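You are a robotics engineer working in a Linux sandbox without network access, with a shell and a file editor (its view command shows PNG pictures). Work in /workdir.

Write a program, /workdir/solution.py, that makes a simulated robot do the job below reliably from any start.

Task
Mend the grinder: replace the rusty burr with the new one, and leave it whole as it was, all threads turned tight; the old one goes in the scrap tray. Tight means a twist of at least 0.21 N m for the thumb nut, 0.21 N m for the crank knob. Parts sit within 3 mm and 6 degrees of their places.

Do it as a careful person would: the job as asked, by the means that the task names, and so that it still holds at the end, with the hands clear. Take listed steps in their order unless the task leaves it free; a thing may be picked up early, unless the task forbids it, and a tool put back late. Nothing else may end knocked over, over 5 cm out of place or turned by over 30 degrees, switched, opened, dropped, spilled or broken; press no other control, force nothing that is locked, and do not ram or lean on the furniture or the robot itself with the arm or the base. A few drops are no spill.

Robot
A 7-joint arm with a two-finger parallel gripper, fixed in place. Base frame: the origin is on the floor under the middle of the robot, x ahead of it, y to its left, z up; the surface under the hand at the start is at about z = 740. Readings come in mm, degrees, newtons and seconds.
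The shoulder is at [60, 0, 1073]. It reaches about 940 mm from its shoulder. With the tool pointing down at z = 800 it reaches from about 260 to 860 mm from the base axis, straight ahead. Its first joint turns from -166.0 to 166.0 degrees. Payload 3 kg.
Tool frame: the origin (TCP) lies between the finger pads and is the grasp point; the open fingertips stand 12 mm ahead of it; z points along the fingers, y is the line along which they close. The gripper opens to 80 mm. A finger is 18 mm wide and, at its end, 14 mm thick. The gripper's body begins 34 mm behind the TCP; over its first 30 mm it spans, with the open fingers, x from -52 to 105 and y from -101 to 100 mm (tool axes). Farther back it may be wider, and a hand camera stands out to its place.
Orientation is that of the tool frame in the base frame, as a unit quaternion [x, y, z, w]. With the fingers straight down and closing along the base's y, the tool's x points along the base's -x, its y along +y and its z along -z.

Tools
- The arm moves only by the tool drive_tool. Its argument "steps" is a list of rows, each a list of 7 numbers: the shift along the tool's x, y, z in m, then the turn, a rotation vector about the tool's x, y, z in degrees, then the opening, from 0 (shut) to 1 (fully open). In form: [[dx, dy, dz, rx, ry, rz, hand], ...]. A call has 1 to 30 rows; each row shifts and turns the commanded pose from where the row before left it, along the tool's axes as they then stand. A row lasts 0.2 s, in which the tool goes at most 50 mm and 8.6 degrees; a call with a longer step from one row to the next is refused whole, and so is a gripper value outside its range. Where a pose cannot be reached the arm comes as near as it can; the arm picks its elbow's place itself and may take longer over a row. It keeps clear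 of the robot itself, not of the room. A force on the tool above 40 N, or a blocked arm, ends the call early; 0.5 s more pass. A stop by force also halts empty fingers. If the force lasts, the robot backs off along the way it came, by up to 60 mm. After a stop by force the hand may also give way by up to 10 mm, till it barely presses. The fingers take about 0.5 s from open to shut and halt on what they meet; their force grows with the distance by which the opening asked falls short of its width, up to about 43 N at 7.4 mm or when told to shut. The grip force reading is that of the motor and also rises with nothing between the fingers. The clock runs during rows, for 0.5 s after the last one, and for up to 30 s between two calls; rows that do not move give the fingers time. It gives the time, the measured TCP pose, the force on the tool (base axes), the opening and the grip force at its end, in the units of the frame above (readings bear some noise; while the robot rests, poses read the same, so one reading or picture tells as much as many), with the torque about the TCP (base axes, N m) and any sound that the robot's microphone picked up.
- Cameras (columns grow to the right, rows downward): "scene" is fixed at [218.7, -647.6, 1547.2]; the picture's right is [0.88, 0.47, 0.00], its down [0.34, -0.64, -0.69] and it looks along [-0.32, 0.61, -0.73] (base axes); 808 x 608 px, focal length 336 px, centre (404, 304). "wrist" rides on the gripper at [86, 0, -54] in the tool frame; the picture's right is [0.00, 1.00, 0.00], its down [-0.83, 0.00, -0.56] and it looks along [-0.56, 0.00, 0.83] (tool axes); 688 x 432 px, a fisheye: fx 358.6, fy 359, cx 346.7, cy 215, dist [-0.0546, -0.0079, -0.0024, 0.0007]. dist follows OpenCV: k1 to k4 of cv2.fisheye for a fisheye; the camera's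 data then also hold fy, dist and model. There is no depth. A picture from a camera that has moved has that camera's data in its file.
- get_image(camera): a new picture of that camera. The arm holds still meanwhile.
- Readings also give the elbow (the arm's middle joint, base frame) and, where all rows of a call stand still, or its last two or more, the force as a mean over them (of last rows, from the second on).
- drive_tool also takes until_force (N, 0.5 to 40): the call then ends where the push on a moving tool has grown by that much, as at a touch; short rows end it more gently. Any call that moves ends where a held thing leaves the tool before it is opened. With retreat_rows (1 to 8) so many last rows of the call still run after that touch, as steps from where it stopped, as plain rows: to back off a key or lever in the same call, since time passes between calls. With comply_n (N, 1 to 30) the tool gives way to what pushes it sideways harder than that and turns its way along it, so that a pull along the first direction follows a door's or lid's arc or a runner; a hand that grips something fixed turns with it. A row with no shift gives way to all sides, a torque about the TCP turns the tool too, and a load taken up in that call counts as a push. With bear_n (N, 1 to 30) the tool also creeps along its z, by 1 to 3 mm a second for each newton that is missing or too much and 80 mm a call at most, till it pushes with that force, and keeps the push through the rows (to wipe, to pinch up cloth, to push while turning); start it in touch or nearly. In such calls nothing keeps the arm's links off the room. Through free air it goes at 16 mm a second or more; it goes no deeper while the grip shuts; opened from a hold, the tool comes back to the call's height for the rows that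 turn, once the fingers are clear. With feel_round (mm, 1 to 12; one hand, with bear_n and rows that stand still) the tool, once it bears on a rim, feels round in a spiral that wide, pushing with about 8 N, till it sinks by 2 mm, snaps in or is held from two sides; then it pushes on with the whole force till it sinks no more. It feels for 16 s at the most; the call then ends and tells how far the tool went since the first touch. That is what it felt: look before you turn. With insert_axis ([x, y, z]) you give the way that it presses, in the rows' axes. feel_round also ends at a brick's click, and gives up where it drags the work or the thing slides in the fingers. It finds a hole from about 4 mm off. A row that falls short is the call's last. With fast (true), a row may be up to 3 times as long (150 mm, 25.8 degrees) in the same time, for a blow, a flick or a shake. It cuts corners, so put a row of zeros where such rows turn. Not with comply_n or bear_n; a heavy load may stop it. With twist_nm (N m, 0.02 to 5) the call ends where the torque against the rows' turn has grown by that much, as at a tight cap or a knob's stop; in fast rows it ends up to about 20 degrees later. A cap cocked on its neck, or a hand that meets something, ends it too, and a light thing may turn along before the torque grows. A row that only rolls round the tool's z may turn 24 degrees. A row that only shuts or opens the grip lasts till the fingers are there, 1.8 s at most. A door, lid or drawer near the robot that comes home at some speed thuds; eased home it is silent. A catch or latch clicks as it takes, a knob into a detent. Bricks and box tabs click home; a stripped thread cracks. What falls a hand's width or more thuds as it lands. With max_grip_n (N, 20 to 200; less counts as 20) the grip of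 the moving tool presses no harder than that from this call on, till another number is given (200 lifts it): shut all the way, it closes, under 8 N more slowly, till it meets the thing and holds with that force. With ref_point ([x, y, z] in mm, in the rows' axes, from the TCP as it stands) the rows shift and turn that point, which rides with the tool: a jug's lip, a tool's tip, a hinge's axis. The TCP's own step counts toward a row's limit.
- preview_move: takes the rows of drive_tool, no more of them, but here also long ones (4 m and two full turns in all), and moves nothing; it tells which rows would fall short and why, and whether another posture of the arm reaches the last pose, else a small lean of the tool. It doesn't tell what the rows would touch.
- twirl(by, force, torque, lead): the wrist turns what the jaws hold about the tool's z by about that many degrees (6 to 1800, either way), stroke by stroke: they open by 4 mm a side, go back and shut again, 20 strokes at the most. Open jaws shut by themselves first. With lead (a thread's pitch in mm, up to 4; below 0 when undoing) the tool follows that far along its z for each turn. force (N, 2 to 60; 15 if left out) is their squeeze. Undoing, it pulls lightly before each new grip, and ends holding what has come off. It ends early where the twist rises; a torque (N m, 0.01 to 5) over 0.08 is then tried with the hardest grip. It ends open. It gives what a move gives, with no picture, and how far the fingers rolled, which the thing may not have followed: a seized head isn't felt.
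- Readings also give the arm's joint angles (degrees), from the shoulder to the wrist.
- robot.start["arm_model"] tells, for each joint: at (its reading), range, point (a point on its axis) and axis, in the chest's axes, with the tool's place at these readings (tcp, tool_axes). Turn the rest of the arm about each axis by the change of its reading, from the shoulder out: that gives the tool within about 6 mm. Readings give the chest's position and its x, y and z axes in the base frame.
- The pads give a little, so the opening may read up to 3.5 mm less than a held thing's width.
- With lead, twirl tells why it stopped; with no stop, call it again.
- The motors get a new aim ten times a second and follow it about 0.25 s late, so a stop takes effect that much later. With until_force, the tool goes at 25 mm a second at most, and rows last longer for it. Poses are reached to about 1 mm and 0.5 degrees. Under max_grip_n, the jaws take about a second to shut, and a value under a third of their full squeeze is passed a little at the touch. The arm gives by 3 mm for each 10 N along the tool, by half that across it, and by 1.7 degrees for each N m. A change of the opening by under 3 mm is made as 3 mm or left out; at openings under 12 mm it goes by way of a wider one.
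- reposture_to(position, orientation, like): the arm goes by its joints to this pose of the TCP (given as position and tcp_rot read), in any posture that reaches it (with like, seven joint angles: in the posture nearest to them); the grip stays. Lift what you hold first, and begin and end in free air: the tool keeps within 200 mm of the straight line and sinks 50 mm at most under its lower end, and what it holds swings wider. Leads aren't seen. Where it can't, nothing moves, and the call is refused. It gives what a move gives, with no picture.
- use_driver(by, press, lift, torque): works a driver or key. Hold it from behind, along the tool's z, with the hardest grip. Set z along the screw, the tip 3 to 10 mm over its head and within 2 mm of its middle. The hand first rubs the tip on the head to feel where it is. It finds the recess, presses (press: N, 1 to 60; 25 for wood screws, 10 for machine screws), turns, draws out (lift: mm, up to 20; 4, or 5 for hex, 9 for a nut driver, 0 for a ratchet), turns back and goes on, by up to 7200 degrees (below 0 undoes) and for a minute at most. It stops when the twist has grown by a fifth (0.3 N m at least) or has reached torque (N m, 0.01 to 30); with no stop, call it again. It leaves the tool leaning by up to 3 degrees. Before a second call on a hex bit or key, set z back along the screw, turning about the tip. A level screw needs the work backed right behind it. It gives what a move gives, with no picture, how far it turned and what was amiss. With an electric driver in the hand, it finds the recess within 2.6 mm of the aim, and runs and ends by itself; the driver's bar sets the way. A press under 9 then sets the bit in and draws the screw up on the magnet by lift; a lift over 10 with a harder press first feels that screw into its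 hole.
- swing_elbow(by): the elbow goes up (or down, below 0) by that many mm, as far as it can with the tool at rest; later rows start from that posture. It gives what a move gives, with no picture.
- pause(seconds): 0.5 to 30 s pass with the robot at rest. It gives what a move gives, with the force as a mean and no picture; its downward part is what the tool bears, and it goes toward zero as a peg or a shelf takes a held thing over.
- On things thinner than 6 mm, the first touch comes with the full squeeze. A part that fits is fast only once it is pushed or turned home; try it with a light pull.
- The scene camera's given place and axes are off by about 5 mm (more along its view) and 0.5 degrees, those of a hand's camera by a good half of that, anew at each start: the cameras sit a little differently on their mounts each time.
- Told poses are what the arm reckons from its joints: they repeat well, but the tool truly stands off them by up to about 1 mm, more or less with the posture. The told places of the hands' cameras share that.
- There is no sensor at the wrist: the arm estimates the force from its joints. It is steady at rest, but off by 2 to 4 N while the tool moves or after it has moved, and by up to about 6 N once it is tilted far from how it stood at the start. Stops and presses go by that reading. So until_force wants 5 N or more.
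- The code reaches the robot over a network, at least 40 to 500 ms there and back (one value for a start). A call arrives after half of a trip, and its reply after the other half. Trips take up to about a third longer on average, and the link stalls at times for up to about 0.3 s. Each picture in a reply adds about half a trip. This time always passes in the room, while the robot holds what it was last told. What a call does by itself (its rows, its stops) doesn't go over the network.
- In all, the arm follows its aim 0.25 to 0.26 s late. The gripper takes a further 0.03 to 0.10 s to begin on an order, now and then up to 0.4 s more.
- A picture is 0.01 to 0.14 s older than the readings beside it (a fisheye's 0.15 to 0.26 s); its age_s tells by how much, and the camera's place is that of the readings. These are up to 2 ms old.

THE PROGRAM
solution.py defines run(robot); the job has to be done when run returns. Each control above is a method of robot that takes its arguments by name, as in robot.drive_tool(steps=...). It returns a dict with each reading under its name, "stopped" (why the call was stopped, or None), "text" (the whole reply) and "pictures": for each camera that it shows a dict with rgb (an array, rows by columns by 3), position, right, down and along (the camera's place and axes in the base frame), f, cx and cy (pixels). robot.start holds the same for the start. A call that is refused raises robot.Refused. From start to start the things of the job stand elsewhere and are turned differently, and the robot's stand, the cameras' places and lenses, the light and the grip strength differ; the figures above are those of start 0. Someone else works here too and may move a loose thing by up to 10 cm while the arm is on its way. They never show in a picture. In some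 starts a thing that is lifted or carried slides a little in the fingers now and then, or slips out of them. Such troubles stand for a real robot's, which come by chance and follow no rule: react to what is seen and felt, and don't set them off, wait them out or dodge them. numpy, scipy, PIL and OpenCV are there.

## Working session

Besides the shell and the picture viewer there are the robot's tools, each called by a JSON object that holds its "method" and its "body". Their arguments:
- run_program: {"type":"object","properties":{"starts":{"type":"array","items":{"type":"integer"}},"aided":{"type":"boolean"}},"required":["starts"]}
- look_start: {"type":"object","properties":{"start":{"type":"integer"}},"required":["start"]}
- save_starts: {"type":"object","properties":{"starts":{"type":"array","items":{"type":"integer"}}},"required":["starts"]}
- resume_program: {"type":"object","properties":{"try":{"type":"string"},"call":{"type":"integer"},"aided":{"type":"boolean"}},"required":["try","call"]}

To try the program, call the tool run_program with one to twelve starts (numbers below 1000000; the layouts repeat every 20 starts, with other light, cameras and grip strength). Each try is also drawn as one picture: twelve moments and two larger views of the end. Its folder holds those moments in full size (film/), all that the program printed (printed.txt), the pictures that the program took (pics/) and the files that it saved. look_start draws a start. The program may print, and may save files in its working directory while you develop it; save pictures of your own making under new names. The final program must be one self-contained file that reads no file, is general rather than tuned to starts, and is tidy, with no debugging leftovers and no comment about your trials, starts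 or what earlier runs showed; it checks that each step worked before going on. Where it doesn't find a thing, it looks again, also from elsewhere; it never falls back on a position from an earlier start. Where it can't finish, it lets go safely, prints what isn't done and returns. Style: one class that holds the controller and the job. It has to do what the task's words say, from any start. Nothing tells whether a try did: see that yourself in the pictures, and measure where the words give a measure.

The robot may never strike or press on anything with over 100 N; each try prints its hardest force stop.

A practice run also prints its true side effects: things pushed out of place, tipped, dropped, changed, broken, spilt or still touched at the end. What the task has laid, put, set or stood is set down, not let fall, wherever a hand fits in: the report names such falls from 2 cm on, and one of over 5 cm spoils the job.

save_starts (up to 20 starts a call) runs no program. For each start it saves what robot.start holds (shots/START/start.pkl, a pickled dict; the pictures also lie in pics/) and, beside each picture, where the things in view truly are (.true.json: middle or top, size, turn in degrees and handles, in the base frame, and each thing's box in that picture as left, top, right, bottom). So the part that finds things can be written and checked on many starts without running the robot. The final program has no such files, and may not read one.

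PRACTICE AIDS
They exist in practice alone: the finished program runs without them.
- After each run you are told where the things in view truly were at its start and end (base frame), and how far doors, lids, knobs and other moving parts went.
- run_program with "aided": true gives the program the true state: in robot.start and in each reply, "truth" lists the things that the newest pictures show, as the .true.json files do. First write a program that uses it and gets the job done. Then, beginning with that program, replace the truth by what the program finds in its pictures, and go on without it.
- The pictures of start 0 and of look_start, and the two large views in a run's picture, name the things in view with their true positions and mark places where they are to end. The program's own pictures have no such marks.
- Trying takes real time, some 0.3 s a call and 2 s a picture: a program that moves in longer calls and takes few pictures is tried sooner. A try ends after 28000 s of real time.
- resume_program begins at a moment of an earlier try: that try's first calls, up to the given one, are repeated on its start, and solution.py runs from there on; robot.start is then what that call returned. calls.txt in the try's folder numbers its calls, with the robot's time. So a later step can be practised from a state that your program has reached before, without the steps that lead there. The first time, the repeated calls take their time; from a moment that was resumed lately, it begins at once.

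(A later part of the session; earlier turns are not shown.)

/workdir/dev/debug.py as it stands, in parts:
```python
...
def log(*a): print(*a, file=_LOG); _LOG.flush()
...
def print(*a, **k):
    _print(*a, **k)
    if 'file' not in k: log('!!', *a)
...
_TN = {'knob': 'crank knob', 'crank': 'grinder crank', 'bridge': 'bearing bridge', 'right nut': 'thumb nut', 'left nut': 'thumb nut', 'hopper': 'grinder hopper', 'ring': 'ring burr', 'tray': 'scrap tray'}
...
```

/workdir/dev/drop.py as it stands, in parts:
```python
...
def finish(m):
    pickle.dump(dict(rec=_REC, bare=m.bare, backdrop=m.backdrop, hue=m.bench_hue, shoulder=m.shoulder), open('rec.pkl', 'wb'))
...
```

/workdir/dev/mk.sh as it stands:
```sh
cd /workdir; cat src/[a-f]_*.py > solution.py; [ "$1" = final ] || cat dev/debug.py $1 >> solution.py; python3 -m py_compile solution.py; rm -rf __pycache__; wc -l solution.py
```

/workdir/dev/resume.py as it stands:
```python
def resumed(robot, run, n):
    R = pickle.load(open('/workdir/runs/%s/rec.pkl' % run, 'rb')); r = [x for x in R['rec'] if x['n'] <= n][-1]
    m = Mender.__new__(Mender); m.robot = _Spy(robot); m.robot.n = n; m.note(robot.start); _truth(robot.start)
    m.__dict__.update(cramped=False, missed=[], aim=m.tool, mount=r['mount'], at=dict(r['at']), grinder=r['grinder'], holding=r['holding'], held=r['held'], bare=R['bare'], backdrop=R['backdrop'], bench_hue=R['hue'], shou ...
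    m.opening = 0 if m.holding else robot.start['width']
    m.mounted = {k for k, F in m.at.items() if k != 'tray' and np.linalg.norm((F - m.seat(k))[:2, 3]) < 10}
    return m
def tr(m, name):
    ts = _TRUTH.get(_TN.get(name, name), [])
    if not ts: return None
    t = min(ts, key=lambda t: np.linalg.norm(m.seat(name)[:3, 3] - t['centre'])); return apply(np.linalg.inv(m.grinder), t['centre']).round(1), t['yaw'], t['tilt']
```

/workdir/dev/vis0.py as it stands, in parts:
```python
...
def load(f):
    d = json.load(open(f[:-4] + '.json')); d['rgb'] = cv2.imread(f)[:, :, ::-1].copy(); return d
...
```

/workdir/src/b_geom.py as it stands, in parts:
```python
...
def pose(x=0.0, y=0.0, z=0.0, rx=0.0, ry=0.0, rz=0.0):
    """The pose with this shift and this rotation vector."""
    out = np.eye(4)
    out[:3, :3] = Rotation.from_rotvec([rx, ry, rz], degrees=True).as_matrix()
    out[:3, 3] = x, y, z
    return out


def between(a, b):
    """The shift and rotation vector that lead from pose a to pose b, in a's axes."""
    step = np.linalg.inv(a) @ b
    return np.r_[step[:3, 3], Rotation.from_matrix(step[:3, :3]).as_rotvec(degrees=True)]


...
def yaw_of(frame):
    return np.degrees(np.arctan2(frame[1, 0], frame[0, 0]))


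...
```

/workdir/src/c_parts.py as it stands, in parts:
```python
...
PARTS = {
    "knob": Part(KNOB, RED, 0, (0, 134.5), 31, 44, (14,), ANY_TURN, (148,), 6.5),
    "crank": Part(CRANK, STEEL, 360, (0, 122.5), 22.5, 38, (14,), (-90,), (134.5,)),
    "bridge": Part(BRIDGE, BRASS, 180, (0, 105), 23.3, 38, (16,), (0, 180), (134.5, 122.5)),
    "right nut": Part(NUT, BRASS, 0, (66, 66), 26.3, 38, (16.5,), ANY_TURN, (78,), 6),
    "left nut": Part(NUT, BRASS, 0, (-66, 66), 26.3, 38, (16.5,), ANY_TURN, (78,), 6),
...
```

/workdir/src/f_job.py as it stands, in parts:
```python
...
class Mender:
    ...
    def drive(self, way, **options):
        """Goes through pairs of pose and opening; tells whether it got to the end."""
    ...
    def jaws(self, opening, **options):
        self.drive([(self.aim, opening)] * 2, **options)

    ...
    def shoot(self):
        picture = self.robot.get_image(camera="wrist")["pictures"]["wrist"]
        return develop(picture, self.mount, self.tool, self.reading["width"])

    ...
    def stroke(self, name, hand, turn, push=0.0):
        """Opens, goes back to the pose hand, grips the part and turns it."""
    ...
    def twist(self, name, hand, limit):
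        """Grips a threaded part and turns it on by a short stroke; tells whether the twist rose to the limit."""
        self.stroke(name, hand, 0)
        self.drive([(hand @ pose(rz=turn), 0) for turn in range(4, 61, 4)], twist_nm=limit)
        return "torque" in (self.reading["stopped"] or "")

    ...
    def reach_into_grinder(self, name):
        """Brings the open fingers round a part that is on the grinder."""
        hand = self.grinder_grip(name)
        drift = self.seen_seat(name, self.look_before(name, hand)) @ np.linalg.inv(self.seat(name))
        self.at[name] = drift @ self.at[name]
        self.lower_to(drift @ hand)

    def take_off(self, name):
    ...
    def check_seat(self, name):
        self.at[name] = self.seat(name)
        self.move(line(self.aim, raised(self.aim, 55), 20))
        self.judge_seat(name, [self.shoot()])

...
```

```bash
cd /workdir; cat src/a_head.py src/c_parts.py; cat dev/debug.py dev/resume.py dev/drop.py
```

```text
"""Mend the cocoa grinder: strip it, swap the cone burr, and build it up again.

Every part is a small solid model whose edges are fitted to pictures of the hand
camera: on the grinder, on the bench and between the fingers.  The knob, crank,
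bridge and nuts are gripped from above.  The shaft is longer than the fingers, so
the hopper and the burrs are gripped with the hand leaning far over.

Lengths are in mm and angles in degrees.  Poses are 4 x 4 matrices in the base
frame.  A part's origin is the middle of its foot.  The grinder's frame has its
origin on the bench under the shaft, x through the thumb nuts, y along the crank.
"""
from collections import namedtuple
from itertools import product

import cv2
import numpy as np
from scipy import ndimage
from scipy.optimize import least_squares
from scipy.spatial.transform import Rotation



# ---------------------------------------------------------------- the things of the job

POSTS = (66, -66)
BASE = model([slab(88.3, 54.2, -1, 10), rod(40, 10, 44), rod(6, 68, 122.5), rod(3, 134.5, 148)]
             + [rod(6, 10, 14.4, x, y) for x in (-76, 76) for y in (-42, 42)]
             + [rod(r, z0, z1, x) for x in POSTS for r, z0, z1 in ((10, 10, 60), (3, 60, 78))],
             [rod(30.5, 34, 44.01)], step=2.5,
             plain=[slab(89, 55, -3, 0), slab(16, 14, 10, 24, y=-52), rod(9, 14, 32, 37, -37),
                    slab(6, 6, 34, 68), slab(4.2, 4.2, 122.5, 134.5)])
KNOB = model([rod(15.5, 5.3, 17.1, top=15), rod(7.8, 0, 5.3)], [rod(3.3, 0, 14)], plain=[rod(14.9, 17.1, 19.5, top=5)])
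CRANK = model([slab(11, 11.1, 0.5, 11.5), slab(7.5, 44, 0.8, 8, y=44), rod(9, 8, 31, y=79, top=11.5),
               rod(11.5, 31, 52, y=79, top=10)], [slab(4.2, 4.2, 0.5, 11.5)], plain=[rod(10, 52, 56, y=79, top=7.5)])
BRIDGE = model([rod(12, 0, 17.5), slab(29, 5.9, 0, 5)], [rod(6.8, 0, 17.5)])
NUT = model([rod(13.65, 4.5, 14.9, top=13.8), rod(6.6, 0, 4.5)], [rod(3.4, 0, 14.9)])
HOPPER = model([rod(29, 5, 45), rod(31, 0, 5), slab(66, 10.6, 0, 5)] + [rod(13, 0, 5, x) for x in POSTS],
               [rod(21.7, 5, 45, top=25.1), rod(20, 0, 5)] + [rod(4, 0, 5, x) for x in POSTS])
RING = model([rod(29, 0, 26)], [rod(17, 20, 26, top=21.6), rod(23, 0, 20, top=17)])
NEW_CONE, OLD_CONE = (model([rod(foot, 0, 8), rod(foot, 8, 18, top=hub), rod(hub, 18, 29.8)],
                            [slab(bore, bore, 0, 29.8)]) for foot, hub, bore in ((20.2, 12.2, 6.55), (20.85, 12, 6.7)))
TRAY = model([slab(70, 54.5, 1, 24)], [slab(68, 52.5, 2.5, 24)], step=4)

# Colours are ranges of log(red / green) and log(green / blue), less those of the bench.
USUAL_BENCH_HUE = (0.2, 0.4)
WOOD, RED, GREEN = (-0.09, 0.09, -0.15, 0.15), (0.4, 2, -0.7, 0.1), (-2, -0.35, -0.5, 0.5)
BRASS, STEEL, RUST = (-0.15, 0.35, 0.16, 2), (-0.4, -0.08, -0.8, -0.2), (0.08, 0.5, -0.45, -0.02)

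# seat: x and z on the grinder.  period: the turn after which it looks the same (0 if round).
# width, opening: of the jaws.  heights: of the grip over its foot, upright and leaning.
# turns: headings of the hand, from the part's x, with which it fits at the grinder.
# rims: heights on the grinder where it may catch on its way down.  thread: its turns (of 1 mm).
Part = namedtuple("Part", "shape colour period seat width opening heights turns rims thread", defaults=[0] * 7)
ANY_TURN = tuple(range(0, 360, 15))
PARTS = {
    "knob": Part(KNOB, RED, 0, (0, 134.5), 31, 44, (14,), ANY_TURN, (148,), 6.5),
    "crank": Part(CRANK, STEEL, 360, (0, 122.5), 22.5, 38, (14,), (-90,), (134.5,)),
    "bridge": Part(BRIDGE, BRASS, 180, (0, 105), 23.3, 38, (16,), (0, 180), (134.5, 122.5)),
    "right nut": Part(NUT, BRASS, 0, (66, 66), 26.3, 38, (16.5,), ANY_TURN, (78,), 6),
    "left nut": Part(NUT, BRASS, 0, (-66, 66), 26.3, 38, (16.5,), ANY_TURN, (78,), 6),
    "hopper": Part(HOPPER, GREEN, 180, (0, 60), 57, 78, (38, 42), (90,), (78,)),
    "ring": Part(RING, STEEL, 0, (0, 34), 57, 67, (18, 29), (90,), (44,)),
    "rusty burr": Part(OLD_CONE, RUST, 90, (0, 38), 23.1, 44, (32, 34), (0, 90, 180, 270), ()),
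    "new burr": Part(NEW_CONE, STEEL, 90, (0, 38), 23.1, 44, (32, 34), (0, 90, 180, 270), (122.5, 102, 68, 47.5)),
    "tray": Part(TRAY, RED, 180),
}
# For a part that has fallen over: where to grip it, and the turns about its own axis at which it may lie.
Fall = namedtuple("Fall", "waist spins")
FALLS = {
    "knob": Fall((0, 0, 14), (0,)),
    "crank": Fall((0, 79, 34), (-90, 90, 0, 180)),
    "bridge": Fall((0, 0, 7), (-11, 0, 11, 90)),
    "right nut": Fall((0, 0, 13), (0,)),
    "left nut": Fall((0, 0, 13), (0,)),
    "hopper": Fall((0, 0, 36), (-13, 0, 13, 90)),
    "ring": Fall((0, 0, 20), (0,)),
    "rusty burr": Fall((0, 0, 29), (0, 30, 60)),
    "new burr": Fall((0, 0, 29), (0, 30, 60)),
}
TWINS = {"rusty burr": "new burr", "new burr": "rusty burr"}
STRIP = ("knob", "crank", "bridge", "right nut", "left nut", "hopper", "ring", "rusty burr")
BUILD = ("new burr", "ring", "hopper", "left nut", "right nut", "bridge", "crank", "knob")
# The nuts are tightened by turns once both are down; one nut tightened alone would cock the hopper.
TIGHTEN_AFTER = {"right nut": ("right nut", "left nut", "right nut"), "knob": ("knob",)}
WHOLE = joined([(BASE, 0, 0)] + [(PARTS[name].shape, *PARTS[name].seat) for name in STRIP[:-1]])

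LEAN = 55.0
GRIP = 40.0
TIGHT, NIPPED = 0.35, 0.5
FREE_TURNS = 5.9
EDGE_FAINT, EDGE_CLEAR = 0.02, 0.06


# ---- development only
import pickle, time, traceback
np.set_printoptions(precision=2, suppress=True, linewidth=200)
_LOG = open('log.txt', 'w'); _JL = open('joints.txt', 'w'); _REC = []; _TRUTH = {}
def log(*a): print(*a, file=_LOG); _LOG.flush()
_print = print
def print(*a, **k):
    _print(*a, **k)
    if 'file' not in k: log('!!', *a)
def _truth(r):
    tr = r.get('truth')
    if tr:
        _TRUTH.clear()
        for t in tr:
            if 'centre' in t: _TRUTH.setdefault(t['name'], []).append(t)
_TN = {'knob': 'crank knob', 'crank': 'grinder crank', 'bridge': 'bearing bridge', 'right nut': 'thumb nut', 'left nut': 'thumb nut', 'hopper': 'grinder hopper', 'ring': 'ring burr', 'tray': 'scrap tray'}
_TC = {'knob': (0,0,10), 'crank': (0,39.6,28), 'bridge': (0,0,8.75), 'right nut': (0,0,7.5), 'left nut': (0,0,7.5), 'hopper': (0,0,22.5), 'ring': (0,0,13), 'tray': (0,0,12.5)}
def _err(name, F):
    ts = _TRUTH.get(_TN.get(name, name))
    if not ts or F is None: return ''
    c = apply(F, _TC.get(name, (0, 0, 15))); t = min(ts, key=lambda t: np.linalg.norm(c - t['centre']))
    return 'ERR %s yaw %.1f/%s tilt %.1f/%s' % (np.round(c - t['centre'], 1), yaw_of(F), t['yaw'], tilt_of(F), t['tilt'])
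class _Spy:
    def __init__(s, robot): s.r = robot; s.start = robot.start; s.Refused = robot.Refused; s.n = 0; s.t = 0
    def __getattr__(s, k):
        def call(**kw):
            s.n += 1
            r = getattr(s.r, k)(**kw); _truth(r); s.t = r.get('clock', s.t)
            if 'joint angles' in r: _print(s.n, k, np.round(r['joint angles']), np.round(r['elbow']), np.round(r['position']), r['contact_force'], r['width'], file=_JL, flush=True)
            if r.get('stopped') and 'torque grew' not in r['stopped']: log('  #%d STOPPED' % s.n, r['stopped'][:170], r.get('contact_force'), r.get('width'), r.get('position'))
            if 'sound' in r['text'].lower() or 'heard' in r['text'].lower(): log('  #%d SOUND' % s.n, [l for l in r['text'].split('\n') if 'sound' in l.lower() or 'heard' in l.lower()])
            if k in ('swing_elbow', 'reposture_to'): log('  #%d swing' % s.n, r['joint angles'])
            return r
        return call
_agree = agreement; _AG = []
def agreement(*a, **k):
    v = _agree(*a, **k); _AG.append(v); return v
def _wrap(name, before=None, after=None):
    f = getattr(Mender, name, None)
    if f is None: return
    def g(self, *a, **k):
        if before: before(self, *a)
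        n = len(_AG); r = f(self, *a, **k)
        if after: after(self, r, np.array(_AG[n:]), *a)
        return r
    g.__name__ = name; setattr(Mender, name, g)
def _G(s, F): return np.round(between(s.grinder, F)[:3])
for _n in ('persist', 'hunt', 'recover', 'rescue'):
    _wrap(_n, lambda s, *a, n=_n: log('== %s %s #%d t=%.0f cpu=%.0f' % (n, ' '.join(getattr(x, '__name__', x) for x in a), s.robot.n, s.robot.t, time.process_time())))
_wrap('survey', None, lambda s, r, ag: log('survey mount', between(np.eye(4), s.mount), between(np.eye(4), s.grinder), _err('hopper', s.at['hopper'])))
_wrap('spot', None, lambda s, r, ag, name, *a: log('  spot', name, r, np.sort(ag)[::-1][:6], _err(name, s.at.get(name))))
_wrap('spot_on_grinder', None, lambda s, r, ag, name, *a: log('  on_grinder', name, r, ag, _G(s, s.at[name]), _err(name, s.at.get(name))))
_wrap('confirm', None, lambda s, r, ag, name, *a: log('  #%d confirm' % s.robot.n, name, r, ag, _G(s, s.at[name]), _err(name, s.at[name])))
_H = [None]
_wrap('check_hold', lambda s, *a: _H.append(s.tool @ s.held), lambda s, r, ag, sh: log('  #%d hold' % s.robot.n, np.r_[(s.tool @ s.held - _H[-1])[:3, 3] @ pad_axes(s.tool)[:3, :3], r].round(1), '%.2f' % _agree([sh], PARTS[s.holding].shape, s.tool @ s.held, s.things()), 'w', s.reading['width'], _err(s.holding, s.tool @ s.held)))
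_wrap('press', None, lambda s, r, ag, goal, *a: log('  #%d press %.1f' % (s.robot.n, r), (s.tool - goal)[:2, 3], s.reading['contact_force'], 'foot %.1f' % ((s.tool @ s.held)[2, 3] - s.grinder[2, 3]) if s.holding else ''))
_wrap('close_on', None, lambda s, r, ag, *a: log('  #%d closed' % s.robot.n, s.reading['width'], s.reading['gripper_force'], course_of(s.tool, s.shoulder).round(), np.round(s.reading['joint angles'])))
_wrap('feel_in', lambda s, *a: log('  FEEL', s.holding))
_TW = []
_wrap('drive', lambda s, *a: _H.append(s.tool), lambda s, r, ag, way: len(way) == 15 and way[0][1] == 0 and _TW.append('%.0f%s(%.2f)' % (between(_H[-1], s.tool)[5], '*' if s.reading['stopped'] else '', s.reading['wrist_torque'][2])))
_wrap('tighten', lambda *a: _TW.clear(), lambda s, r, ag, name: log('  twists', name, *_TW))
_bf = best_fit
def best_fit(shots, shape, starts, *a, **k):
    r = _bf(shots, shape, starts, *a, **k)
    import sys
    f = sys._getframe(1)
    if f.f_code.co_name == 'judge_seat': log('  #%d seat %s %.2f' % (f.f_locals['self'].robot.n, f.f_locals['name'], r[0]), between(starts[0], r[1]).round(1), _err(f.f_locals['name'], r[1]))
    return r
def _rec(s, r, ag): _REC.append(dict(n=s.robot.n, tool=s.tool, width=s.reading['width'], mount=s.mount, at=dict(s.at), grinder=s.grinder, holding=s.holding, held=s.held, truth=dict(_TRUTH)))
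_wrap('shoot', None, _rec)
def run(robot):
    m = Mender(_Spy(robot))
    try: m.work()
    except Exception: log(traceback.format_exc()[-900:]); print(traceback.format_exc()[-200:])
    log('END #%d t=%.0f cpu=%.0f' % (m.robot.n, m.robot.t, time.process_time()))
    pickle.dump(dict(rec=_REC, bare=m.bare, backdrop=m.backdrop, hue=m.bench_hue, shoulder=m.shoulder), open('rec.pkl', 'wb'))
_wrap('let_go', lambda s: log('  #%d let_go' % s.robot.n, s.reading['width'], course_of(s.tool, s.shoulder).round(), 'tilt %.0f' % tilt_of(s.tool @ s.held)) if tilt_of(s.tool @ s.held) > 3 else None)

def resumed(robot, run, n):
    R = pickle.load(open('/workdir/runs/%s/rec.pkl' % run, 'rb')); r = [x for x in R['rec'] if x['n'] <= n][-1]
    m = Mender.__new__(Mender); m.robot = _Spy(robot); m.robot.n = n; m.note(robot.start); _truth(robot.start)
    m.__dict__.update(cramped=False, missed=[], aim=m.tool, mount=r['mount'], at=dict(r['at']), grinder=r['grinder'], holding=r['holding'], held=r['held'], bare=R['bare'], backdrop=R['backdrop'], bench_hue=R['hue'], shoulder=R['shoulder'])
    m.opening = 0 if m.holding else robot.start['width']
    m.mounted = {k for k, F in m.at.items() if k != 'tray' and np.linalg.norm((F - m.seat(k))[:2, 3]) < 10}
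    return m
def tr(m, name):
    ts = _TRUTH.get(_TN.get(name, name), [])
    if not ts: return None
    t = min(ts, key=lambda t: np.linalg.norm(m.seat(name)[:3, 3] - t['centre'])); return apply(np.linalg.inv(m.grinder), t['centre']).round(1), t['yaw'], t['tilt']
def toss(m, name, x, y, z, lean=55, pick=-25):
    """development test: lets a part fall from a tilted hand, then runs the recovery"""
    log('#### toss', name, x, y, z, lean)
    try:
        part = PARTS[name]
        turns = (90, 270) if name == 'bridge' else (0, 180) if name == 'crank' else (90, 270) if name == 'hopper' else ANY_TURN
        for turn in turns:
            p = apply(m.at[name], FALLS[name].waist); p[2] = max(p[2], m.grinder[2, 3] + (15.5 if name == 'bridge' else 17))
            hand = hand_pose(*p, yaw_of(m.at[name]) + turn, pick if name != 'bridge' else -5) @ pose(z=2 * (name == 'bridge'))
            op = 74 if name == 'bridge' else part.opening
            if spare_reach(hand, m.shoulder) > 5 and m.headroom(hand, m.tops(name), op) > 1: break
        else: return log('no toss grip')
        m.opening = op; m.travel(m.with_headroom(raised(hand, 45))); m.lower_to(hand); m.jaws(0, max_grip_n=GRIP)
        m.holding, m.held = name, np.linalg.inv(m.tool) @ m.at[name]
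        m.move(line(m.aim, raised(m.aim, 20), 8))
        c = course_of(m.over_grinder(x, y, z, 0), m.shoulder)
        m.travel(m.with_headroom(hand_at([*c[:3], 90, lean], m.shoulder)))
        m.let_go(); m.jaws(80); m.robot.pause(seconds=2)
    except Exception: return log(traceback.format_exc()[-100:])
    for _ in range(1):
        try: m.recover(name); break
        except (RuntimeError, m.robot.Refused) as e: log('!!', e)
    log('#### result', name, _err(name, m.at[name]))
def finish(m):
    pickle.dump(dict(rec=_REC, bare=m.bare, backdrop=m.backdrop, hue=m.bench_hue, shoulder=m.shoulder), open('rec.pkl', 'wb'))
def drop(m, name, x, y, z, yaw=0):
    """development test: lets a part fall onto the grinder, then recovers it"""
    log('#### drop', name, x, y, z, yaw, 'cpu %.0f' % time.process_time())
    try:
        m.fetch(name); seat = m.seat(name)
        hand = m.seated_hand(name, seat); top = raised(hand, m.clear_height(name) - seat[2, 3])
        m.travel(top)
        goal = seat @ pose(x, y, z - PARTS[name].seat[1], rz=yaw) @ np.linalg.inv(seat) @ hand
        m.move(line(m.aim, at_height(goal, m.aim[2, 3]))); m.move(line(m.aim, goal, 12))
        m.let_go(); m.jaws(80); m.robot.pause(seconds=2)
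    except Exception: log(traceback.format_exc()[-200:])
    ok = m.attempt(m.recover, name) and m.attempt(m.take_off, name) or m.attempt(m.recover, name) and m.attempt(m.take_off, name)
    log('#### result', name, ok, _err(name, m.at[name]), tr(m, name))
    return ok
```

```bash
cd /workdir; grep -h twists runs/044_start*/log.txt | cut -c1-220; ls runs/044_start114; grep -n "== persist" runs/044_start114/log.txt | tail -12; cat runs/044_start114/printed.txt
```

```text
  twists right nut 60(0.04) 43*(-0.02) 17*(-0.38) 18*(-0.14) 21*(-0.23) 22*(-0.52)
  twists left nut 11*(-0.12) 48*(0.19) 24*(-0.11) 26*(-0.45) 33*(-0.22)
  twists right nut 22*(-0.14) 22*(-0.11) 23*(-0.14) 23*(0.23) 23*(0.08)
  twists knob 60(0.06) 60(0.05) 60(-0.01) 47*(-0.10) 4*(-0.20) 9*(-0.32) 28*(-0.29) 3*(-0.23)
  twists right nut 60(-0.10) 60(0.22) 14*(-0.27) 15*(-0.10) 17*(-0.37) 24*(-0.17) 30*(-0.11)
  twists left nut 21*(-0.03) 14*(0.02) 22*(-0.07) 59(0.33) 18*(-0.14)
  twists right nut 4*(0.02) 1*(-0.03) 1*(-0.13) 31*(0.16) 31*(0.27)
  twists knob 60(0.19) 60(-0.09) 60(-0.05) 28*(-0.09) 31*(-0.03) 4*(-0.21) 32*(-0.21) 2*(-0.21)
  twists right nut 60(0.02) 55*(-0.38) 11*(-0.30) 12*(-0.40) 14*(-0.31) 16*(-0.07)
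  twists left nut 38*(-0.31) 15*(0.07) 10*(-0.30) 31*(-0.08) 60(-0.03)
  twists right nut 15*(-0.07) 15*(-0.09) 15*(-0.11) 16*(-0.02) 15*(0.01)
  twists knob 60(0.02) 60(-0.07) 60(0.00) 42*(-0.15) 15*(-0.11) 5*(-0.24) 12*(-0.15) 30*(-0.36)
  twists right nut 12*(0.17) 60(0.11) 60(0.07) 28*(0.12) 46*(0.09) 1*(-0.05) 3*(-0.42) 6*(0.14)
  twists left nut 9*(0.09) 15*(0.21) 34*(0.05) 60(0.31) 59(0.36)
  twists right nut 4*(-0.16) 4*(-0.24) 5*(0.26) 5*(0.22) 4*(0.17)
  twists knob 60(0.08) 60(0.12) 60(0.08) 60(0.21) 4*(-0.04) 4*(0.06) 5*(-0.19) 12*(-0.05) 15*(-0.18)
  twists right nut 60(-0.01) 26*(-0.28) 32*(-0.23) 8*(-0.21) 1*(0.19) 60(0.33)
  twists left nut 4*(-0.18) 2*(-0.09) 22*(-0.31) 28*(-0.17) 35*(-0.29)
  twists right nut 4*(-0.22) 5*(-0.33) 4*(-0.12) 5*(-0.08) 4*(0.03)
  twists knob 60(-0.11) 60(-0.10) 60(-0.01) 57*(-0.16) 8*(-0.01) 19*(-0.28) 23*(-0.42) 2*(-0.44)
  twists right nut 60(-0.27) 60(-0.24) 60(0.12) 30*(-0.26) 34*(-0.20) 1*(-0.11) 37*(-0.21) 60(0.10)
  twists left nut 39*(-0.09) 33*(0.10) 60(0.07) 13*(-0.40) 15*(-0.39) 15*(-0.35) 16*(-0.25) 18*(-0.27)
  twists right nut 43*(0.01) -0*(0.00) 43*(-0.06) 60(0.16) 45*(0.08)
  twists knob 60(0.12) 60(-0.01) 60(-0.09) 17*(-0.09) 7*(-0.17) 28*(-0.59) 34*(-0.42) 4*(-0.22)
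  twists right nut 60(0.12) 29*(0.01) 1*(0.37) 1*(0.06) 44*(0.06) 3*(0.08)
  twists left nut 34*(-0.38) 37*(-0.21) 1*(0.13) 40*(-0.16) 47*(0.38)
  twists right nut 2*(0.04) 3*(-0.07) 3*(0.14) 3*(0.06) 3*(0.15)
  twists knob 60(0.15) 60(0.20) 60(0.10) 50*(0.04) 50*(-0.28) 3*(-0.18) 3*(-0.09) 4*(-0.20)
  twists right nut 14*(0.29) 41*(-0.07) 15*(0.45) 12*(-0.12) 15*(0.13)
  twists left nut 36*(0.27) 5*(0.20) 2*(0.05) 2*(0.30) 1*(0.27)
  twists right nut 15*(0.29) 14*(-0.15) 16*(0.16) 13*(-0.14) 16*(0.50)
  twists knob 60(0.48) 60(0.18) 60(0.14) 60(0.54) 8*(0.18) 4*(0.17) 10*(0.11) 10*(0.08) 18*(0.08)
  twists right nut 8*(0.05) 43*(0.10) 50*(0.03) 6*(-0.10) 6*(-0.12)
  twists left nut 0*(0.21) 2*(0.37) 0*(0.23) 47*(0.45) 60(0.43)
  twists right nut 7*(-0.23) 9*(-0.12) 11*(-0.20) 14*(0.11) 12*(-0.03)
  twists knob 60(0.03) 60(0.07) 60(0.16) 54*(0.01) 9*(-0.28) 10*(-0.19) 13*(-0.14) 30*(-0.19)
  twists right nut 60(0.06) 59*(-0.29) 13*(-0.28) 17*(-0.43) 20*(-0.41) 22*(-0.49)
  twists left nut 26*(-0.07) 16*(-0.03) 20*(-0.05) 59(0.28) 1*(0.10)
  twists right nut 22*(-0.38) 22*(-0.33) 21*(-0.33) 23*(-0.02) 23*(-0.07)
  twists knob 60(-0.19) 60(-0.02) 60(-0.03) 60(0.24) 31*(-0.24) 13*(-0.39) 3*(-0.41) 5*(-0.26) 14*(-0.37)
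calls.txt
film
film.png
joints.txt
log.txt
pics
printed.txt
rec.pkl
solution.py
116:== persist put_on hopper #298 t=756 cpu=78
129:== persist put_on left nut #318 t=791 cpu=82
146:== persist put_on right nut #379 t=964 cpu=84
159:== persist tighten right nut #425 t=1091 cpu=86
163:== persist tighten left nut #443 t=1124 cpu=86
167:== persist tighten right nut #462 t=1158 cpu=86
171:== persist put_on bridge #480 t=1194 cpu=86
186:== persist put_on crank #502 t=1228 cpu=89
199:== persist put_on knob #522 t=1261 cpu=92
212:== persist tighten knob #551 t=1342 cpu=94
216:== persist scrap rusty burr #577 t=1400 cpu=94
225:== persist look_over #598 t=1443 cpu=97
Trouble: the new burr is not where it was.
The grinder is mended.
```

```bash
cd /workdir; cat > /tmp/x.py <<'E'
def run(robot):
    m = resumed(robot, '044_start114', 480)
    for name in ('right nut', 'left nut'):
        m.reach_into_grinder(name)
        hand = m.aim @ pose(rz=-30)
        m.shoot(); log(name, 'before', tr(m, name), _TRUTH.get(_TN[name]))
        for lim in (0.5, 0.7, 1.0, 2, 2, 2):
            t0 = m.tool
            s = m.twist(name, hand, lim); tq = m.reading['wrist_torque'][2]; d = between(hand, m.tool)[5]
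            m.shoot(); log(name, lim, s, '%.0f' % d, tq, m.reading['gripper_force'], tr(m, name))
        m.jaws(PARTS[name].opening); m.check_seat(name)
    finish(m)
E
sh dev/mk.sh "dev/resume.py dev/drop.py /tmp/x.py"
```

```text
1672 solution.py
```

{"method": "resume_program", "body": {"try": "044_start114", "call": 480, "aided": true}}

```text
start 114: the program ran to its end; ended at 1297 s after 54 calls; force stops 0; side effects: none; picture: runs/053_start114/film.png
truly, at the start (base frame, mm): new burr middle [511.0, 553.0, 755.0], turned -108.0 degrees; ring burr middle [550.0, 409.0, 787.0], turned -45.0 degrees; grinder hopper middle [550.0, 409.0, 822.0], turned -45.0 degrees; bearing bridge middle [550.0, 409.0, 854.0], turned -45.0 degrees; grinder crank middle [578.0, 437.0, 890.0], turned -45.0 degrees; thumb nut middle [503.0, 455.0, 814.0], turned -45.0 degrees; thumb nut middle [597.0, 362.0, 814.0], turned -45.0 degrees; crank knob middle [550.0, 409.0, 884.0], turned -45.0 degrees; rusty burr middle [550.0, 409.0, 793.0], turned -45.0 degrees; scrap tray top [269.0, 518.0, 744.0], turned -168.0 degrees
truly, at the end (base frame, mm): ring burr middle [549.0, 409.0, 787.0], turned -41.0 degrees; grinder hopper middle [550.0, 409.0, 822.0], turned -45.0 degrees; bearing bridge middle [395.0, 367.0, 749.0], turned -37.0 degrees; grinder crank middle [614.0, 229.0, 768.0], turned -63.0 degrees; thumb nut middle [503.0, 455.0, 814.0], turned -175.0 degrees; crank knob middle [450.0, 282.0, 750.0], turned -48.0 degrees; rusty burr middle [733.0, 452.0, 755.0], turned -36.0 degrees; scrap tray top [269.0, 518.0, 744.0], turned -168.0 degrees; scrap tray middle [269.0, 518.0, 752.0], turned -78.0 degrees; leaflet middle [737.0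, 671.0, 873.0], turned -36.0 degrees
```

```bash
cd /workdir; cut -c1-700 runs/053_start114/log.txt
```

```text
  #484 press 0.7 [0.04 0.1 ] [-0.7, -0.4, 1.4] 
right nut before (array([67.8, -0.2, 73.7]), 174.0, 0) [{'name': 'thumb nut', 'centre': [503.0, 455.0, 814.0], 'size': [28.0, 28.0, 15.0], 'yaw': -163.0, 'tilt': 0, 'foot_top_z': [806.0, 821.0]}, {'name': 'thumb nut', 'centre': [597.0, 362.0, 814.0], 'size': [28.0, 28.0, 15.0], 'yaw': 174.0, 'tilt': 0, 'foot_top_z': [806.0, 821.0]}]
right nut 0.5 True 14 0.22 39.9 (array([67.8, -0.2, 73.7]), 174.0, 0)
right nut 0.7 True 15 0.29 39.9 (array([67.8, -0.2, 73.7]), 174.0, 0)
right nut 1.0 False 59 0.56 39.6 (array([67.8, -0.2, 73.7]), 173.0, 0)
right nut 2 False 59 0.27 39.8 (array([67.8, -0.2, 73.7]), 172.0, 0)
right nut 2 False 60 0.49 39.8 (array([67.8, -0.2, 73.7]), 172.0, 0)
right nut 2 False 60 0.15 40.3 (array([67.8, -0.2, 73.7]), 171.0, 0)
  #507 seat right nut 0.82 [ 0.9 -0.3  1.3  0.2  1.2 -0. ] ERR [-0.6  0.4  1.1] yaw -45.0/171.0 tilt 1.2/0
  #511 press 0.3 [-0.38 -0.12] [-1.5, -0.4, 0.1] 
left nut before (array([-64.4,  -0.9,  73.7]), -163.0, 0) [{'name': 'thumb nut', 'centre': [503.0, 455.0, 814.0], 'size': [28.0, 28.0, 15.0], 'yaw': -163.0, 'tilt': 0, 'foot_top_z': [806.0, 821.0]}, {'name': 'thumb nut', 'centre': [597.0, 362.0, 814.0], 'size': [28.0, 28.0, 15.0], 'yaw': 171.0, 'tilt': 0, 'foot_top_z': [806.0, 821.0]}]
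left nut 0.5 True 41 0.1 39.8 (array([-64.4,  -0.9,  73.7]), -168.0, 0)
left nut 0.7 False 59 0.55 40.3 (array([-64.4,  -0.9,  73.7]), -170.0, 0)
left nut 1.0 False 59 0.47 40.3 (array([-64.4,  -0.9,  73.7]), -172.0, 0)
left nut 2 False 59 0.69 39.9 (array([-64.4,  -0.9,  73.7]), -173.0, 0)
left nut 2 False 59 0.72 40.2 (array([-64.4,  -0.9,  73.7]), -174.0, 0)
left nut 2 False 59 0.54 40.2 (array([-64.4,  -0.9,  73.7]), -175.0, 0)
  #534 seat left nut 0.80 [-0.3  0.4  1.4 -0.1 -0.4  0. ] ERR [-0.4  2.3  1.2] yaw -45.0/-175.0 tilt 0.4/0
```

```bash
cd /workdir; cat > /tmp/x.py <<'E'
def run(robot):
    m = resumed(robot, '044_start114', 577)
    for name in ('knob',):
        m.reach_into_grinder(name)
        hand = m.aim @ pose(rz=-30)
        m.shoot(); log(name, 'before', tr(m, name), tr(m, 'crank'), tr(m, 'bridge'), yaw_of(m.grinder))
        for lim in (0.5, 0.7, 0.7, 1.0, 2, 2):
            t0 = m.tool
            s = m.twist(name, hand, lim); tq = m.reading['wrist_torque'][2]; d = between(hand, m.tool)[5]
            m.shoot(); m.robot.get_image(camera='scene'); log(name, lim, s, '%.0f' % d, tq, m.reading['gripper_force'], tr(m, name), tr(m, 'crank'), tr(m, 'bridge'))
        m.jaws(PARTS[name].opening); m.check_seat(name)
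        log(tr(m, name), tr(m, 'crank'), tr(m, 'bridge'))
    finish(m)
E
sh dev/mk.sh "dev/resume.py dev/drop.py /tmp/x.py"
```

```text
1673 solution.py
```

{"method": "resume_program", "body": {"try": "044_start114", "call": 577, "aided": true}}

```text
start 114: the program ran to its end; ended at 1453 s after 33 calls; force stops 0; side effects: none; picture: runs/054_start114/film.png
truly, at the start (base frame, mm): new burr middle [511.0, 553.0, 755.0], turned -108.0 degrees; ring burr middle [550.0, 409.0, 787.0], turned -45.0 degrees; grinder hopper middle [550.0, 409.0, 822.0], turned -45.0 degrees; bearing bridge middle [550.0, 409.0, 854.0], turned -45.0 degrees; grinder crank middle [578.0, 437.0, 890.0], turned -45.0 degrees; thumb nut middle [503.0, 455.0, 814.0], turned -45.0 degrees; thumb nut middle [597.0, 362.0, 814.0], turned -45.0 degrees; crank knob middle [550.0, 409.0, 884.0], turned -45.0 degrees; rusty burr middle [550.0, 409.0, 793.0], turned -45.0 degrees; scrap tray top [269.0, 518.0, 744.0], turned -168.0 degrees
truly, at the end (base frame, mm): new burr middle [550.0, 409.0, 793.0], turned 135.0 degrees; ring burr middle [549.0, 409.0, 787.0], turned -41.0 degrees; grinder hopper middle [550.0, 409.0, 822.0], turned -45.0 degrees; bearing bridge middle [551.0, 409.0, 854.0], turned -48.0 degrees; grinder crank middle [581.0, 433.0, 890.0], turned -52.0 degrees; thumb nut middle [503.0, 455.0, 814.0], turned -163.0 degrees; thumb nut middle [597.0, 362.0, 814.0], turned 174.0 degrees; crank knob middle [550.0, 409.0, 884.0], turned 119.0 degrees; rusty burr middle [733.0, 452.0, 755.0], turned -36.0 degrees; scrap tray top [269.0, 518.0, 744.0], turned -168.0 degrees; leaflet middle [737.0, 671.0, 873.0], turned -36.0 degrees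; scrap tray middle [269.0, 518.0, 752.0], turned -78.0 degrees
```

```bash
cd /workdir; cut -c1-400 runs/054_start114/log.txt
```

```text
  #581 press 0.3 [ 0.22 -0.18] [-1.6, 0.4, 1.6] 
knob before (array([  1.3,  -0.2, 143.7]), 170.0, 0) (array([  2.7,  39.4, 149.7]), -47.0, 0) (array([  2. ,   0.5, 113.7]), -46.0, 0) -45.01885267560656
knob 0.5 True 25 -0.1 39.9 (array([  1.3,  -0.2, 143.7]), 163.0, 0) (array([  2.7,  39.4, 149.7]), -47.0, 0) (array([  2. ,   0.5, 113.7]), -46.0, 0)
knob 0.7 True 41 0.23 33.5 (array([  1.3,  -0.2, 143.7]), 149.0, 0) (array([  3.4,  38.7, 149.7]), -48.0, 0) (array([  2. ,   0.5, 113.7]), -47.0, 0)
knob 0.7 False 59 0.59 40.1 (array([  1.3,  -0.2, 143.7]), 129.0, 0) (array([  4.9,  38.7, 149.7]), -50.0, 0) (array([  2. ,   0.5, 113.7]), -47.0, 0)
knob 1.0 False 60 0.26 39.9 (array([  1.3,  -0.2, 143.7]), 124.0, 0) (array([  5.6,  39.4, 149.7]), -51.0, 0) (array([  2. ,   0.5, 113.7]), -47.0, 0)
knob 2 False 60 0.22 40.6 (array([  1.3,  -0.2, 143.7]), 121.0, 0) (array([  6.3,  38.7, 149.7]), -51.0, 0) (array([  2. ,   0.5, 113.7]), -48.0, 0)
knob 2 False 59 0.33 36.6 (array([  1.3,  -0.2, 143.7]), 119.0, 0) (array([  6.3,  38.7, 149.7]), -52.0, 0) (array([  2. ,   0.5, 113.7]), -48.0, 0)
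  #610 seat knob 0.71 [-0.5  0.6  0.7  0.7  1.  -0. ] ERR [-0.8  1.6  1.5] yaw -45.0/119.0 tilt 1.2/0
(array([  1.3,  -0.2, 143.7]), 119.0, 0) (array([  6.3,  38.7, 149.7]), -52.0, 0) (array([  2. ,   0.5, 113.7]), -48.0, 0)
```

```bash
cd /workdir; grep -n "== persist" runs/044_start114/log.txt | head -6; cat > /tmp/x.py <<'E'
def run(robot):
    m = resumed(robot, '044_start114', N0)
    name = 'knob'
    m.reach_into_grinder(name)
    hand = m.aim
    m.shoot(); log(name, 'before', tr(m, name), tr(m, 'crank'))
    m.stroke(name, hand, 0); log('closed', m.reading['wrist_torque'], tr(m, name)[1])
    for a in list(range(-5, -121, -5)) + list(range(-115, 91, 5)):
        m.drive([(hand @ pose(rz=a), 0)])
        t1 = m.reading['wrist_torque'][2]; lag = between(m.aim, m.tool)[5]
        r = m.robot.pause(seconds=0.5)
        log(a, 'tq %.2f %.2f' % (t1, r['wrist_torque'][2]), 'lag %.2f' % lag, 'j7', m.reading['joint angles'][6], tr(m, name)[1], tr(m, 'crank')[1])
    log(m.reading['text'])
    finish(m)
E
n=$(grep "== persist take_off knob" runs/044_start114/log.txt | sed 's/.*#\([0-9]*\).*/\1/'); echo $n; sed -i "s/N0/$n/" /tmp/x.py
sh dev/mk.sh "dev/resume.py dev/drop.py /tmp/x.py"
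```

```text
1:== persist survey #0 t=0 cpu=1
5:== persist take_off knob #20 t=44 cpu=20
14:== persist take_off crank #46 t=147 cpu=21
22:== persist take_off bridge #63 t=178 cpu=22
30:== persist take_off right nut #79 t=207 cpu=24
39:== persist take_off left nut #120 t=324 cpu=25
20
1674 solution.py
```

{"method": "resume_program", "body": {"try": "044_start114", "call": 20, "aided": true}}

```text
start 114: the program crashed; ended at 45 s after 0 calls; force stops 0; side effects: none; picture: runs/055_start114/film.png
truly, at the start (base frame, mm): new burr middle [511.0, 553.0, 755.0], turned -108.0 degrees; ring burr middle [550.0, 409.0, 787.0], turned -45.0 degrees; grinder hopper middle [550.0, 409.0, 822.0], turned -45.0 degrees; bearing bridge middle [550.0, 409.0, 854.0], turned -45.0 degrees; grinder crank middle [578.0, 437.0, 890.0], turned -45.0 degrees; thumb nut middle [503.0, 455.0, 814.0], turned -45.0 degrees; thumb nut middle [597.0, 362.0, 814.0], turned -45.0 degrees; crank knob middle [550.0, 409.0, 884.0], turned -45.0 degrees; rusty burr middle [550.0, 409.0, 793.0], turned -45.0 degrees; scrap tray top [269.0, 518.0, 744.0], turned -168.0 degrees
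truly, at the end (base frame, mm): new burr middle [511.0, 553.0, 755.0], turned -108.0 degrees; ring burr middle [550.0, 409.0, 787.0], turned -45.0 degrees; grinder hopper middle [550.0, 409.0, 822.0], turned -45.0 degrees; bearing bridge middle [550.0, 409.0, 854.0], turned -45.0 degrees; grinder crank middle [578.0, 437.0, 890.0], turned -45.0 degrees; thumb nut middle [503.0, 455.0, 814.0], turned -45.0 degrees; thumb nut middle [597.0, 362.0, 814.0], turned -45.0 degrees; crank knob middle [550.0, 409.0, 884.0], turned -45.0 degrees; rusty burr middle [550.0, 409.0, 793.0], turned -45.0 degrees; scrap tray top [269.0, 518.0, 744.0], turned -168.0 degrees; scrap tray middle [269.0, 518.0, 752.0], turned -78.0 degrees
Traceback (most recent call last):
  File "solution.py", line 1664, in run
    m.reach_into_grinder(name)
    ~~~~~~~~~~~~~~~~~~~~^^^^^^
  File "solution.py", line 1272, in reach_into_grinder
    hand = self.grinder_grip(name)
  File "solution.py", line 1074, in grinder_grip
    shift = (self.at[name] - seat)[:3] @ [0, 0, part.heights[-1], 1]
             ~~~~~~~^^^^^^
KeyError: 'knob'
```

```bash
cd /workdir; cut -c1-200 runs/055_start114/log.txt
```

```text
(no output)
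```

```bash
cd /workdir; python3 -c "
import pickle
R=pickle.load(open('runs/044_start114/rec.pkl','rb')); print([(r['n'],len(r['at'])) for r in R['rec'][:14]])"; sed -i "s/'044_start114', 20)/'044_start114', 23)/" /tmp/x.py; sh dev/mk.sh "dev/resume.py dev/drop.py /tmp/x.py"
```

```text
[(2, 0), (4, 0), (6, 0), (8, 0), (10, 0), (12, 0), (14, 0), (16, 0), (18, 0), (20, 0), (22, 10), (39, 10), (41, 10), (46, 10)]
1674 solution.py
```

{"method": "resume_program", "body": {"try": "044_start114", "call": 20, "aided": true}}

```text
start 114: the program ran to its end; ended at 176 s after 139 calls; force stops 0; side effects: cm knob is still touched; picture: runs/056_start114/film.png
truly, at the start (base frame, mm): new burr middle [511.0, 553.0, 755.0], turned -108.0 degrees; ring burr middle [550.0, 409.0, 787.0], turned -45.0 degrees; grinder hopper middle [550.0, 409.0, 822.0], turned -45.0 degrees; bearing bridge middle [550.0, 409.0, 854.0], turned -45.0 degrees; grinder crank middle [578.0, 437.0, 890.0], turned -45.0 degrees; thumb nut middle [503.0, 455.0, 814.0], turned -45.0 degrees; thumb nut middle [597.0, 362.0, 814.0], turned -45.0 degrees; crank knob middle [550.0, 409.0, 884.0], turned -45.0 degrees; rusty burr middle [550.0, 409.0, 793.0], turned -45.0 degrees; scrap tray top [269.0, 518.0, 744.0], turned -168.0 degrees
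truly, at the end (base frame, mm): new burr middle [511.0, 553.0, 755.0], turned -108.0 degrees; ring burr middle [550.0, 409.0, 787.0], turned -45.0 degrees; grinder hopper middle [550.0, 409.0, 822.0], turned -45.0 degrees; bearing bridge middle [550.0, 409.0, 854.0], turned -46.0 degrees; grinder crank middle [579.0, 435.0, 890.0], turned -48.0 degrees; thumb nut middle [503.0, 455.0, 814.0], turned -45.0 degrees; thumb nut middle [597.0, 362.0, 814.0], turned -45.0 degrees; crank knob middle [550.0, 409.0, 884.0], turned -102.0 degrees; rusty burr middle [550.0, 409.0, 793.0], turned -45.0 degrees; scrap tray top [269.0, 518.0, 744.0], turned -168.0 degrees; leaflet middle [737.0, 671.0, 873.0], turned -36.0 degrees; scrap tray middle [269.0, 518.0, 752.0], turned -78.0 degrees
```

```bash
cd /workdir; cut -c1-200 runs/056_start114/log.txt
```

```text
  #27 press 0.4 [-0.23  0.3 ] [-1.1, -0.5, 0.6] 
knob before (array([  1.3,  -0.2, 143.7]), -45.0, 0) (array([  1.3,  39.4, 149.7]), -45.0, 0)
closed [0.43, 0.19, 0.33] -45.0
-5 tq 0.14 0.16 lag -0.14 j7 75.0 -40.0 -45.0
-10 tq 0.16 0.22 lag -0.10 j7 70.4 -35.0 -45.0
-15 tq 0.11 0.15 lag -0.11 j7 65.7 -30.0 -45.0
-20 tq 0.23 0.28 lag -0.06 j7 61.1 -25.0 -45.0
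-25 tq 0.05 0.08 lag -0.21 j7 56.4 -20.0 -45.0
-30 tq 0.14 0.16 lag -0.09 j7 51.9 -15.0 -45.0
-35 tq 0.13 0.14 lag -0.38 j7 47.0 -10.0 -45.0
-40 tq 0.12 0.13 lag -0.43 j7 42.3 -5.0 -45.0
-45 tq 0.17 0.19 lag -0.36 j7 37.8 0.0 -45.0
-50 tq 0.05 0.06 lag -0.41 j7 33.1 5.0 -45.0
-55 tq 0.16 0.15 lag -0.00 j7 28.8 10.0 -45.0
-60 tq 0.36 0.35 lag -0.19 j7 23.3 15.0 -45.0
-65 tq 0.04 0.01 lag -0.05 j7 18.8 20.0 -45.0
-70 tq 0.15 0.13 lag -0.09 j7 14.2 25.0 -45.0
-75 tq 0.34 0.35 lag -0.15 j7 9.6 30.0 -45.0
-80 tq -0.02 -0.01 lag -0.18 j7 4.9 35.0 -45.0
-85 tq 0.10 0.09 lag -0.26 j7 0.3 40.0 -44.0
-90 tq 0.03 0.02 lag -0.05 j7 -4.3 45.0 -44.0
-95 tq 0.35 0.36 lag -0.43 j7 -9.2 50.0 -44.0
-100 tq 0.18 0.17 lag -0.30 j7 -13.7 55.0 -44.0
-105 tq 0.29 0.30 lag -0.28 j7 -18.3 60.0 -44.0
-110 tq 0.26 0.26 lag -0.27 j7 -22.9 65.0 -44.0
-115 tq 0.00 0.00 lag -0.23 j7 -27.5 70.0 -44.0
-120 tq 0.14 0.12 lag -0.32 j7 -32.2 75.0 -44.0
-115 tq 0.27 0.26 lag -0.48 j7 -27.7 70.0 -44.0
-110 tq 0.15 0.15 lag -0.52 j7 -23.1 65.0 -44.0
-105 tq 0.22 0.24 lag -0.69 j7 -18.4 61.0 -45.0
-100 tq 0.29 0.26 lag -0.56 j7 -13.7 55.0 -45.0
-95 tq 0.12 0.11 lag -0.18 j7 -8.8 50.0 -45.0
-90 tq 0.23 0.23 lag -0.56 j7 -4.5 45.0 -45.0
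-85 tq 0.42 0.40 lag -0.26 j7 0.5 40.0 -45.0
-80 tq 0.10 0.10 lag -0.40 j7 5.0 35.0 -45.0
-75 tq 0.05 0.07 lag -0.51 j7 9.5 30.0 -45.0
-70 tq 0.42 0.43 lag -0.42 j7 14.2 25.0 -45.0
-65 tq 0.28 0.29 lag -0.53 j7 18.8 20.0 -45.0
-60 tq 0.28 0.28 lag -0.53 j7 23.4 16.0 -45.0
-55 tq 0.26 0.26 lag -0.57 j7 28.0 11.0 -45.0
-50 tq 0.21 0.21 lag -0.41 j7 32.8 5.0 -45.0
-45 tq 0.20 0.20 lag -0.36 j7 37.5 0.0 -45.0
-40 tq 0.23 0.26 lag -0.55 j7 41.9 -5.0 -45.0
-35 tq 0.37 0.38 lag -0.73 j7 46.4 -9.0 -45.0
-30 tq 0.24 0.28 lag -0.20 j7 50.9 -15.0 -45.0
-25 tq 0.19 0.18 lag -0.43 j7 55.3 -20.0 -45.0
-20 tq 0.27 0.21 lag -0.20 j7 60.1 -25.0 -45.0
-15 tq 0.20 0.16 lag -0.47 j7 64.5 -29.0 -45.0
-10 tq 0.40 0.36 lag -0.47 j7 69.1 -35.0 -45.0
-5 tq 0.41 0.41 lag -0.50 j7 74.0 -39.0 -45.0
0 tq 0.26 0.24 lag -0.46 j7 78.7 -45.0 -45.0
5 tq 0.19 0.17 lag -0.48 j7 83.3 -50.0 -45.0
10 tq 0.15 0.09 lag -0.61 j7 87.8 -54.0 -45.0
15 tq 0.22 0.16 lag -0.53 j7 92.5 -60.0 -46.0
20 tq 0.27 0.23 lag -0.34 j7 97.3 -65.0 -46.0
25 tq 0.36 0.29 lag -0.79 j7 101.6 -70.0 -46.0
30 tq 0.13 0.08 lag -0.45 j7 106.5 -75.0 -46.0
35 tq 0.38 0.29 lag -0.73 j7 110.8 -79.0 -46.0
40 tq 0.24 0.11 lag -0.86 j7 115.3 -84.0 -46.0
45 tq 0.43 0.32 lag -0.50 j7 118.4 -89.0 -47.0
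50 tq 0.69 0.53 lag -0.88 j7 118.3 -94.0 -47.0
55 tq 0.54 0.47 lag -0.69 j7 118.2 -99.0 -47.0
60 tq 0.54 0.42 lag -0.89 j7 117.9 -101.0 -47.0
65 tq 0.41 0.33 lag -0.64 j7 118.4 -102.0 -48.0
70 tq 0.25 0.27 lag -0.52 j7 118.4 -102.0 -48.0
75 tq 0.46 0.43 lag -1.10 j7 118.8 -102.0 -48.0
80 tq 0.43 0.43 lag -6.10 j7 118.8 -102.0 -48.0
85 tq 0.44 0.42 lag -11.10 j7 118.8 -102.0 -48.0
90 tq 0.43 0.43 lag -16.10 j7 118.8 -102.0 -48.0
clock: 175.3
position: [549.1, 408.8, 890.0]
tcp_rot: [0.861, 0.508, 0.001, -0.004]
contact_force: [4.4, 1.9, 1.8]
wrist_torque: [0.2, 0.22, 0.43]
width: 29.8
gripper_force: 34.0
joint angles: [101.6, 86.6, -90.6, 101.6, 86.9, 90.1, 118.8]
elbow: [78.0, 326.1, 1092.9]
out of reach, approached as far as the arm can: row 1 (row 1: joint 7 at its end (1 is at the shoulder); short by 0.0 mm and 5.0 degrees)
joints allow a turn about the tool's z of: [0.0, -330.0]
chest position: [0.1, -0.0, 1073.0]
chest axes: [[1.0, 0.0, -0.0001], [0.0, 1.0, 0.0], [0.0001, 0.0, 1.0]]
```

```bash
cd /workdir; cat > /tmp/x.py <<'E'
def run(robot):
    m = resumed(robot, '044_start114', 23)
    for name in ('knob', 'right nut'):
        m.reach_into_grinder(name)
        hand = m.aim @ pose(rz=-20)
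        m.shoot(); log(name, 'before', tr(m, name), tr(m, 'crank'))
        m.stroke(name, hand @ pose(rz=60), -60)
        for k in range(18):
            m.stroke(name, hand, 0); tc = m.reading['wrist_torque'][2]; y0 = tr(m, name)[1]
            m.drive([(hand @ pose(rz=a), 0) for a in (5, 10)])
            ts = [(m.reading['clock'], m.reading['wrist_torque'][2])]; w = m.reading['width'], m.reading['gripper_force']
            for _ in range(3 * (k % 2)):
                m.drive([(m.aim, 0)]); ts.append((m.reading['clock'], m.reading['wrist_torque'][2]))
            m.jaws(PARTS[name].opening); t0 = m.reading['wrist_torque'][2]
            log(k, 'closed %.2f zero %.2f' % (tc, t0), ' '.join('%.1f:%.2f' % (c - ts[0][0], t - t0) for c, t in ts), w, y0, tr(m, name)[1], tr(m, 'crank'))
        m.check_seat(name)
        if name == 'knob':
            for n in ('knob', 'crank', 'bridge'): m.take_off(n)
    finish(m)
E
sh dev/mk.sh "dev/resume.py dev/drop.py /tmp/x.py"
```

```text
1679 solution.py
```

{"method": "resume_program", "body": {"try": "044_start114", "call": 20, "aided": true}}

```text
start 114: the program ran to its end; ended at 410 s after 239 calls; force stops 0; side effects: none; picture: runs/057_start114/film.png
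truly, at the start (base frame, mm): new burr middle [511.0, 553.0, 755.0], turned -108.0 degrees; ring burr middle [550.0, 409.0, 787.0], turned -45.0 degrees; grinder hopper middle [550.0, 409.0, 822.0], turned -45.0 degrees; bearing bridge middle [550.0, 409.0, 854.0], turned -45.0 degrees; grinder crank middle [578.0, 437.0, 890.0], turned -45.0 degrees; thumb nut middle [503.0, 455.0, 814.0], turned -45.0 degrees; thumb nut middle [597.0, 362.0, 814.0], turned -45.0 degrees; crank knob middle [550.0, 409.0, 884.0], turned -45.0 degrees; rusty burr middle [550.0, 409.0, 793.0], turned -45.0 degrees; scrap tray top [269.0, 518.0, 744.0], turned -168.0 degrees
truly, at the end (base frame, mm): new burr middle [511.0, 553.0, 755.0], turned -108.0 degrees; ring burr middle [550.0, 409.0, 787.0], turned -45.0 degrees; grinder hopper middle [550.0, 409.0, 822.0], turned -45.0 degrees; bearing bridge middle [395.0, 367.0, 749.0], turned -38.0 degrees; grinder crank middle [614.0, 229.0, 768.0], turned -63.0 degrees; thumb nut middle [503.0, 455.0, 814.0], turned -45.0 degrees; thumb nut middle [597.0, 362.0, 814.0], turned -13.0 degrees; crank knob middle [451.0, 282.0, 750.0], turned -103.0 degrees; rusty burr middle [550.0, 409.0, 793.0], turned -45.0 degrees; scrap tray top [269.0, 518.0, 744.0], turned -168.0 degrees; leaflet middle [737.0, 671.0, 873.0], turned -36.0 degrees; scrap tray middle [269.0, 518.0, 752.0], turned -78.0 degrees
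```

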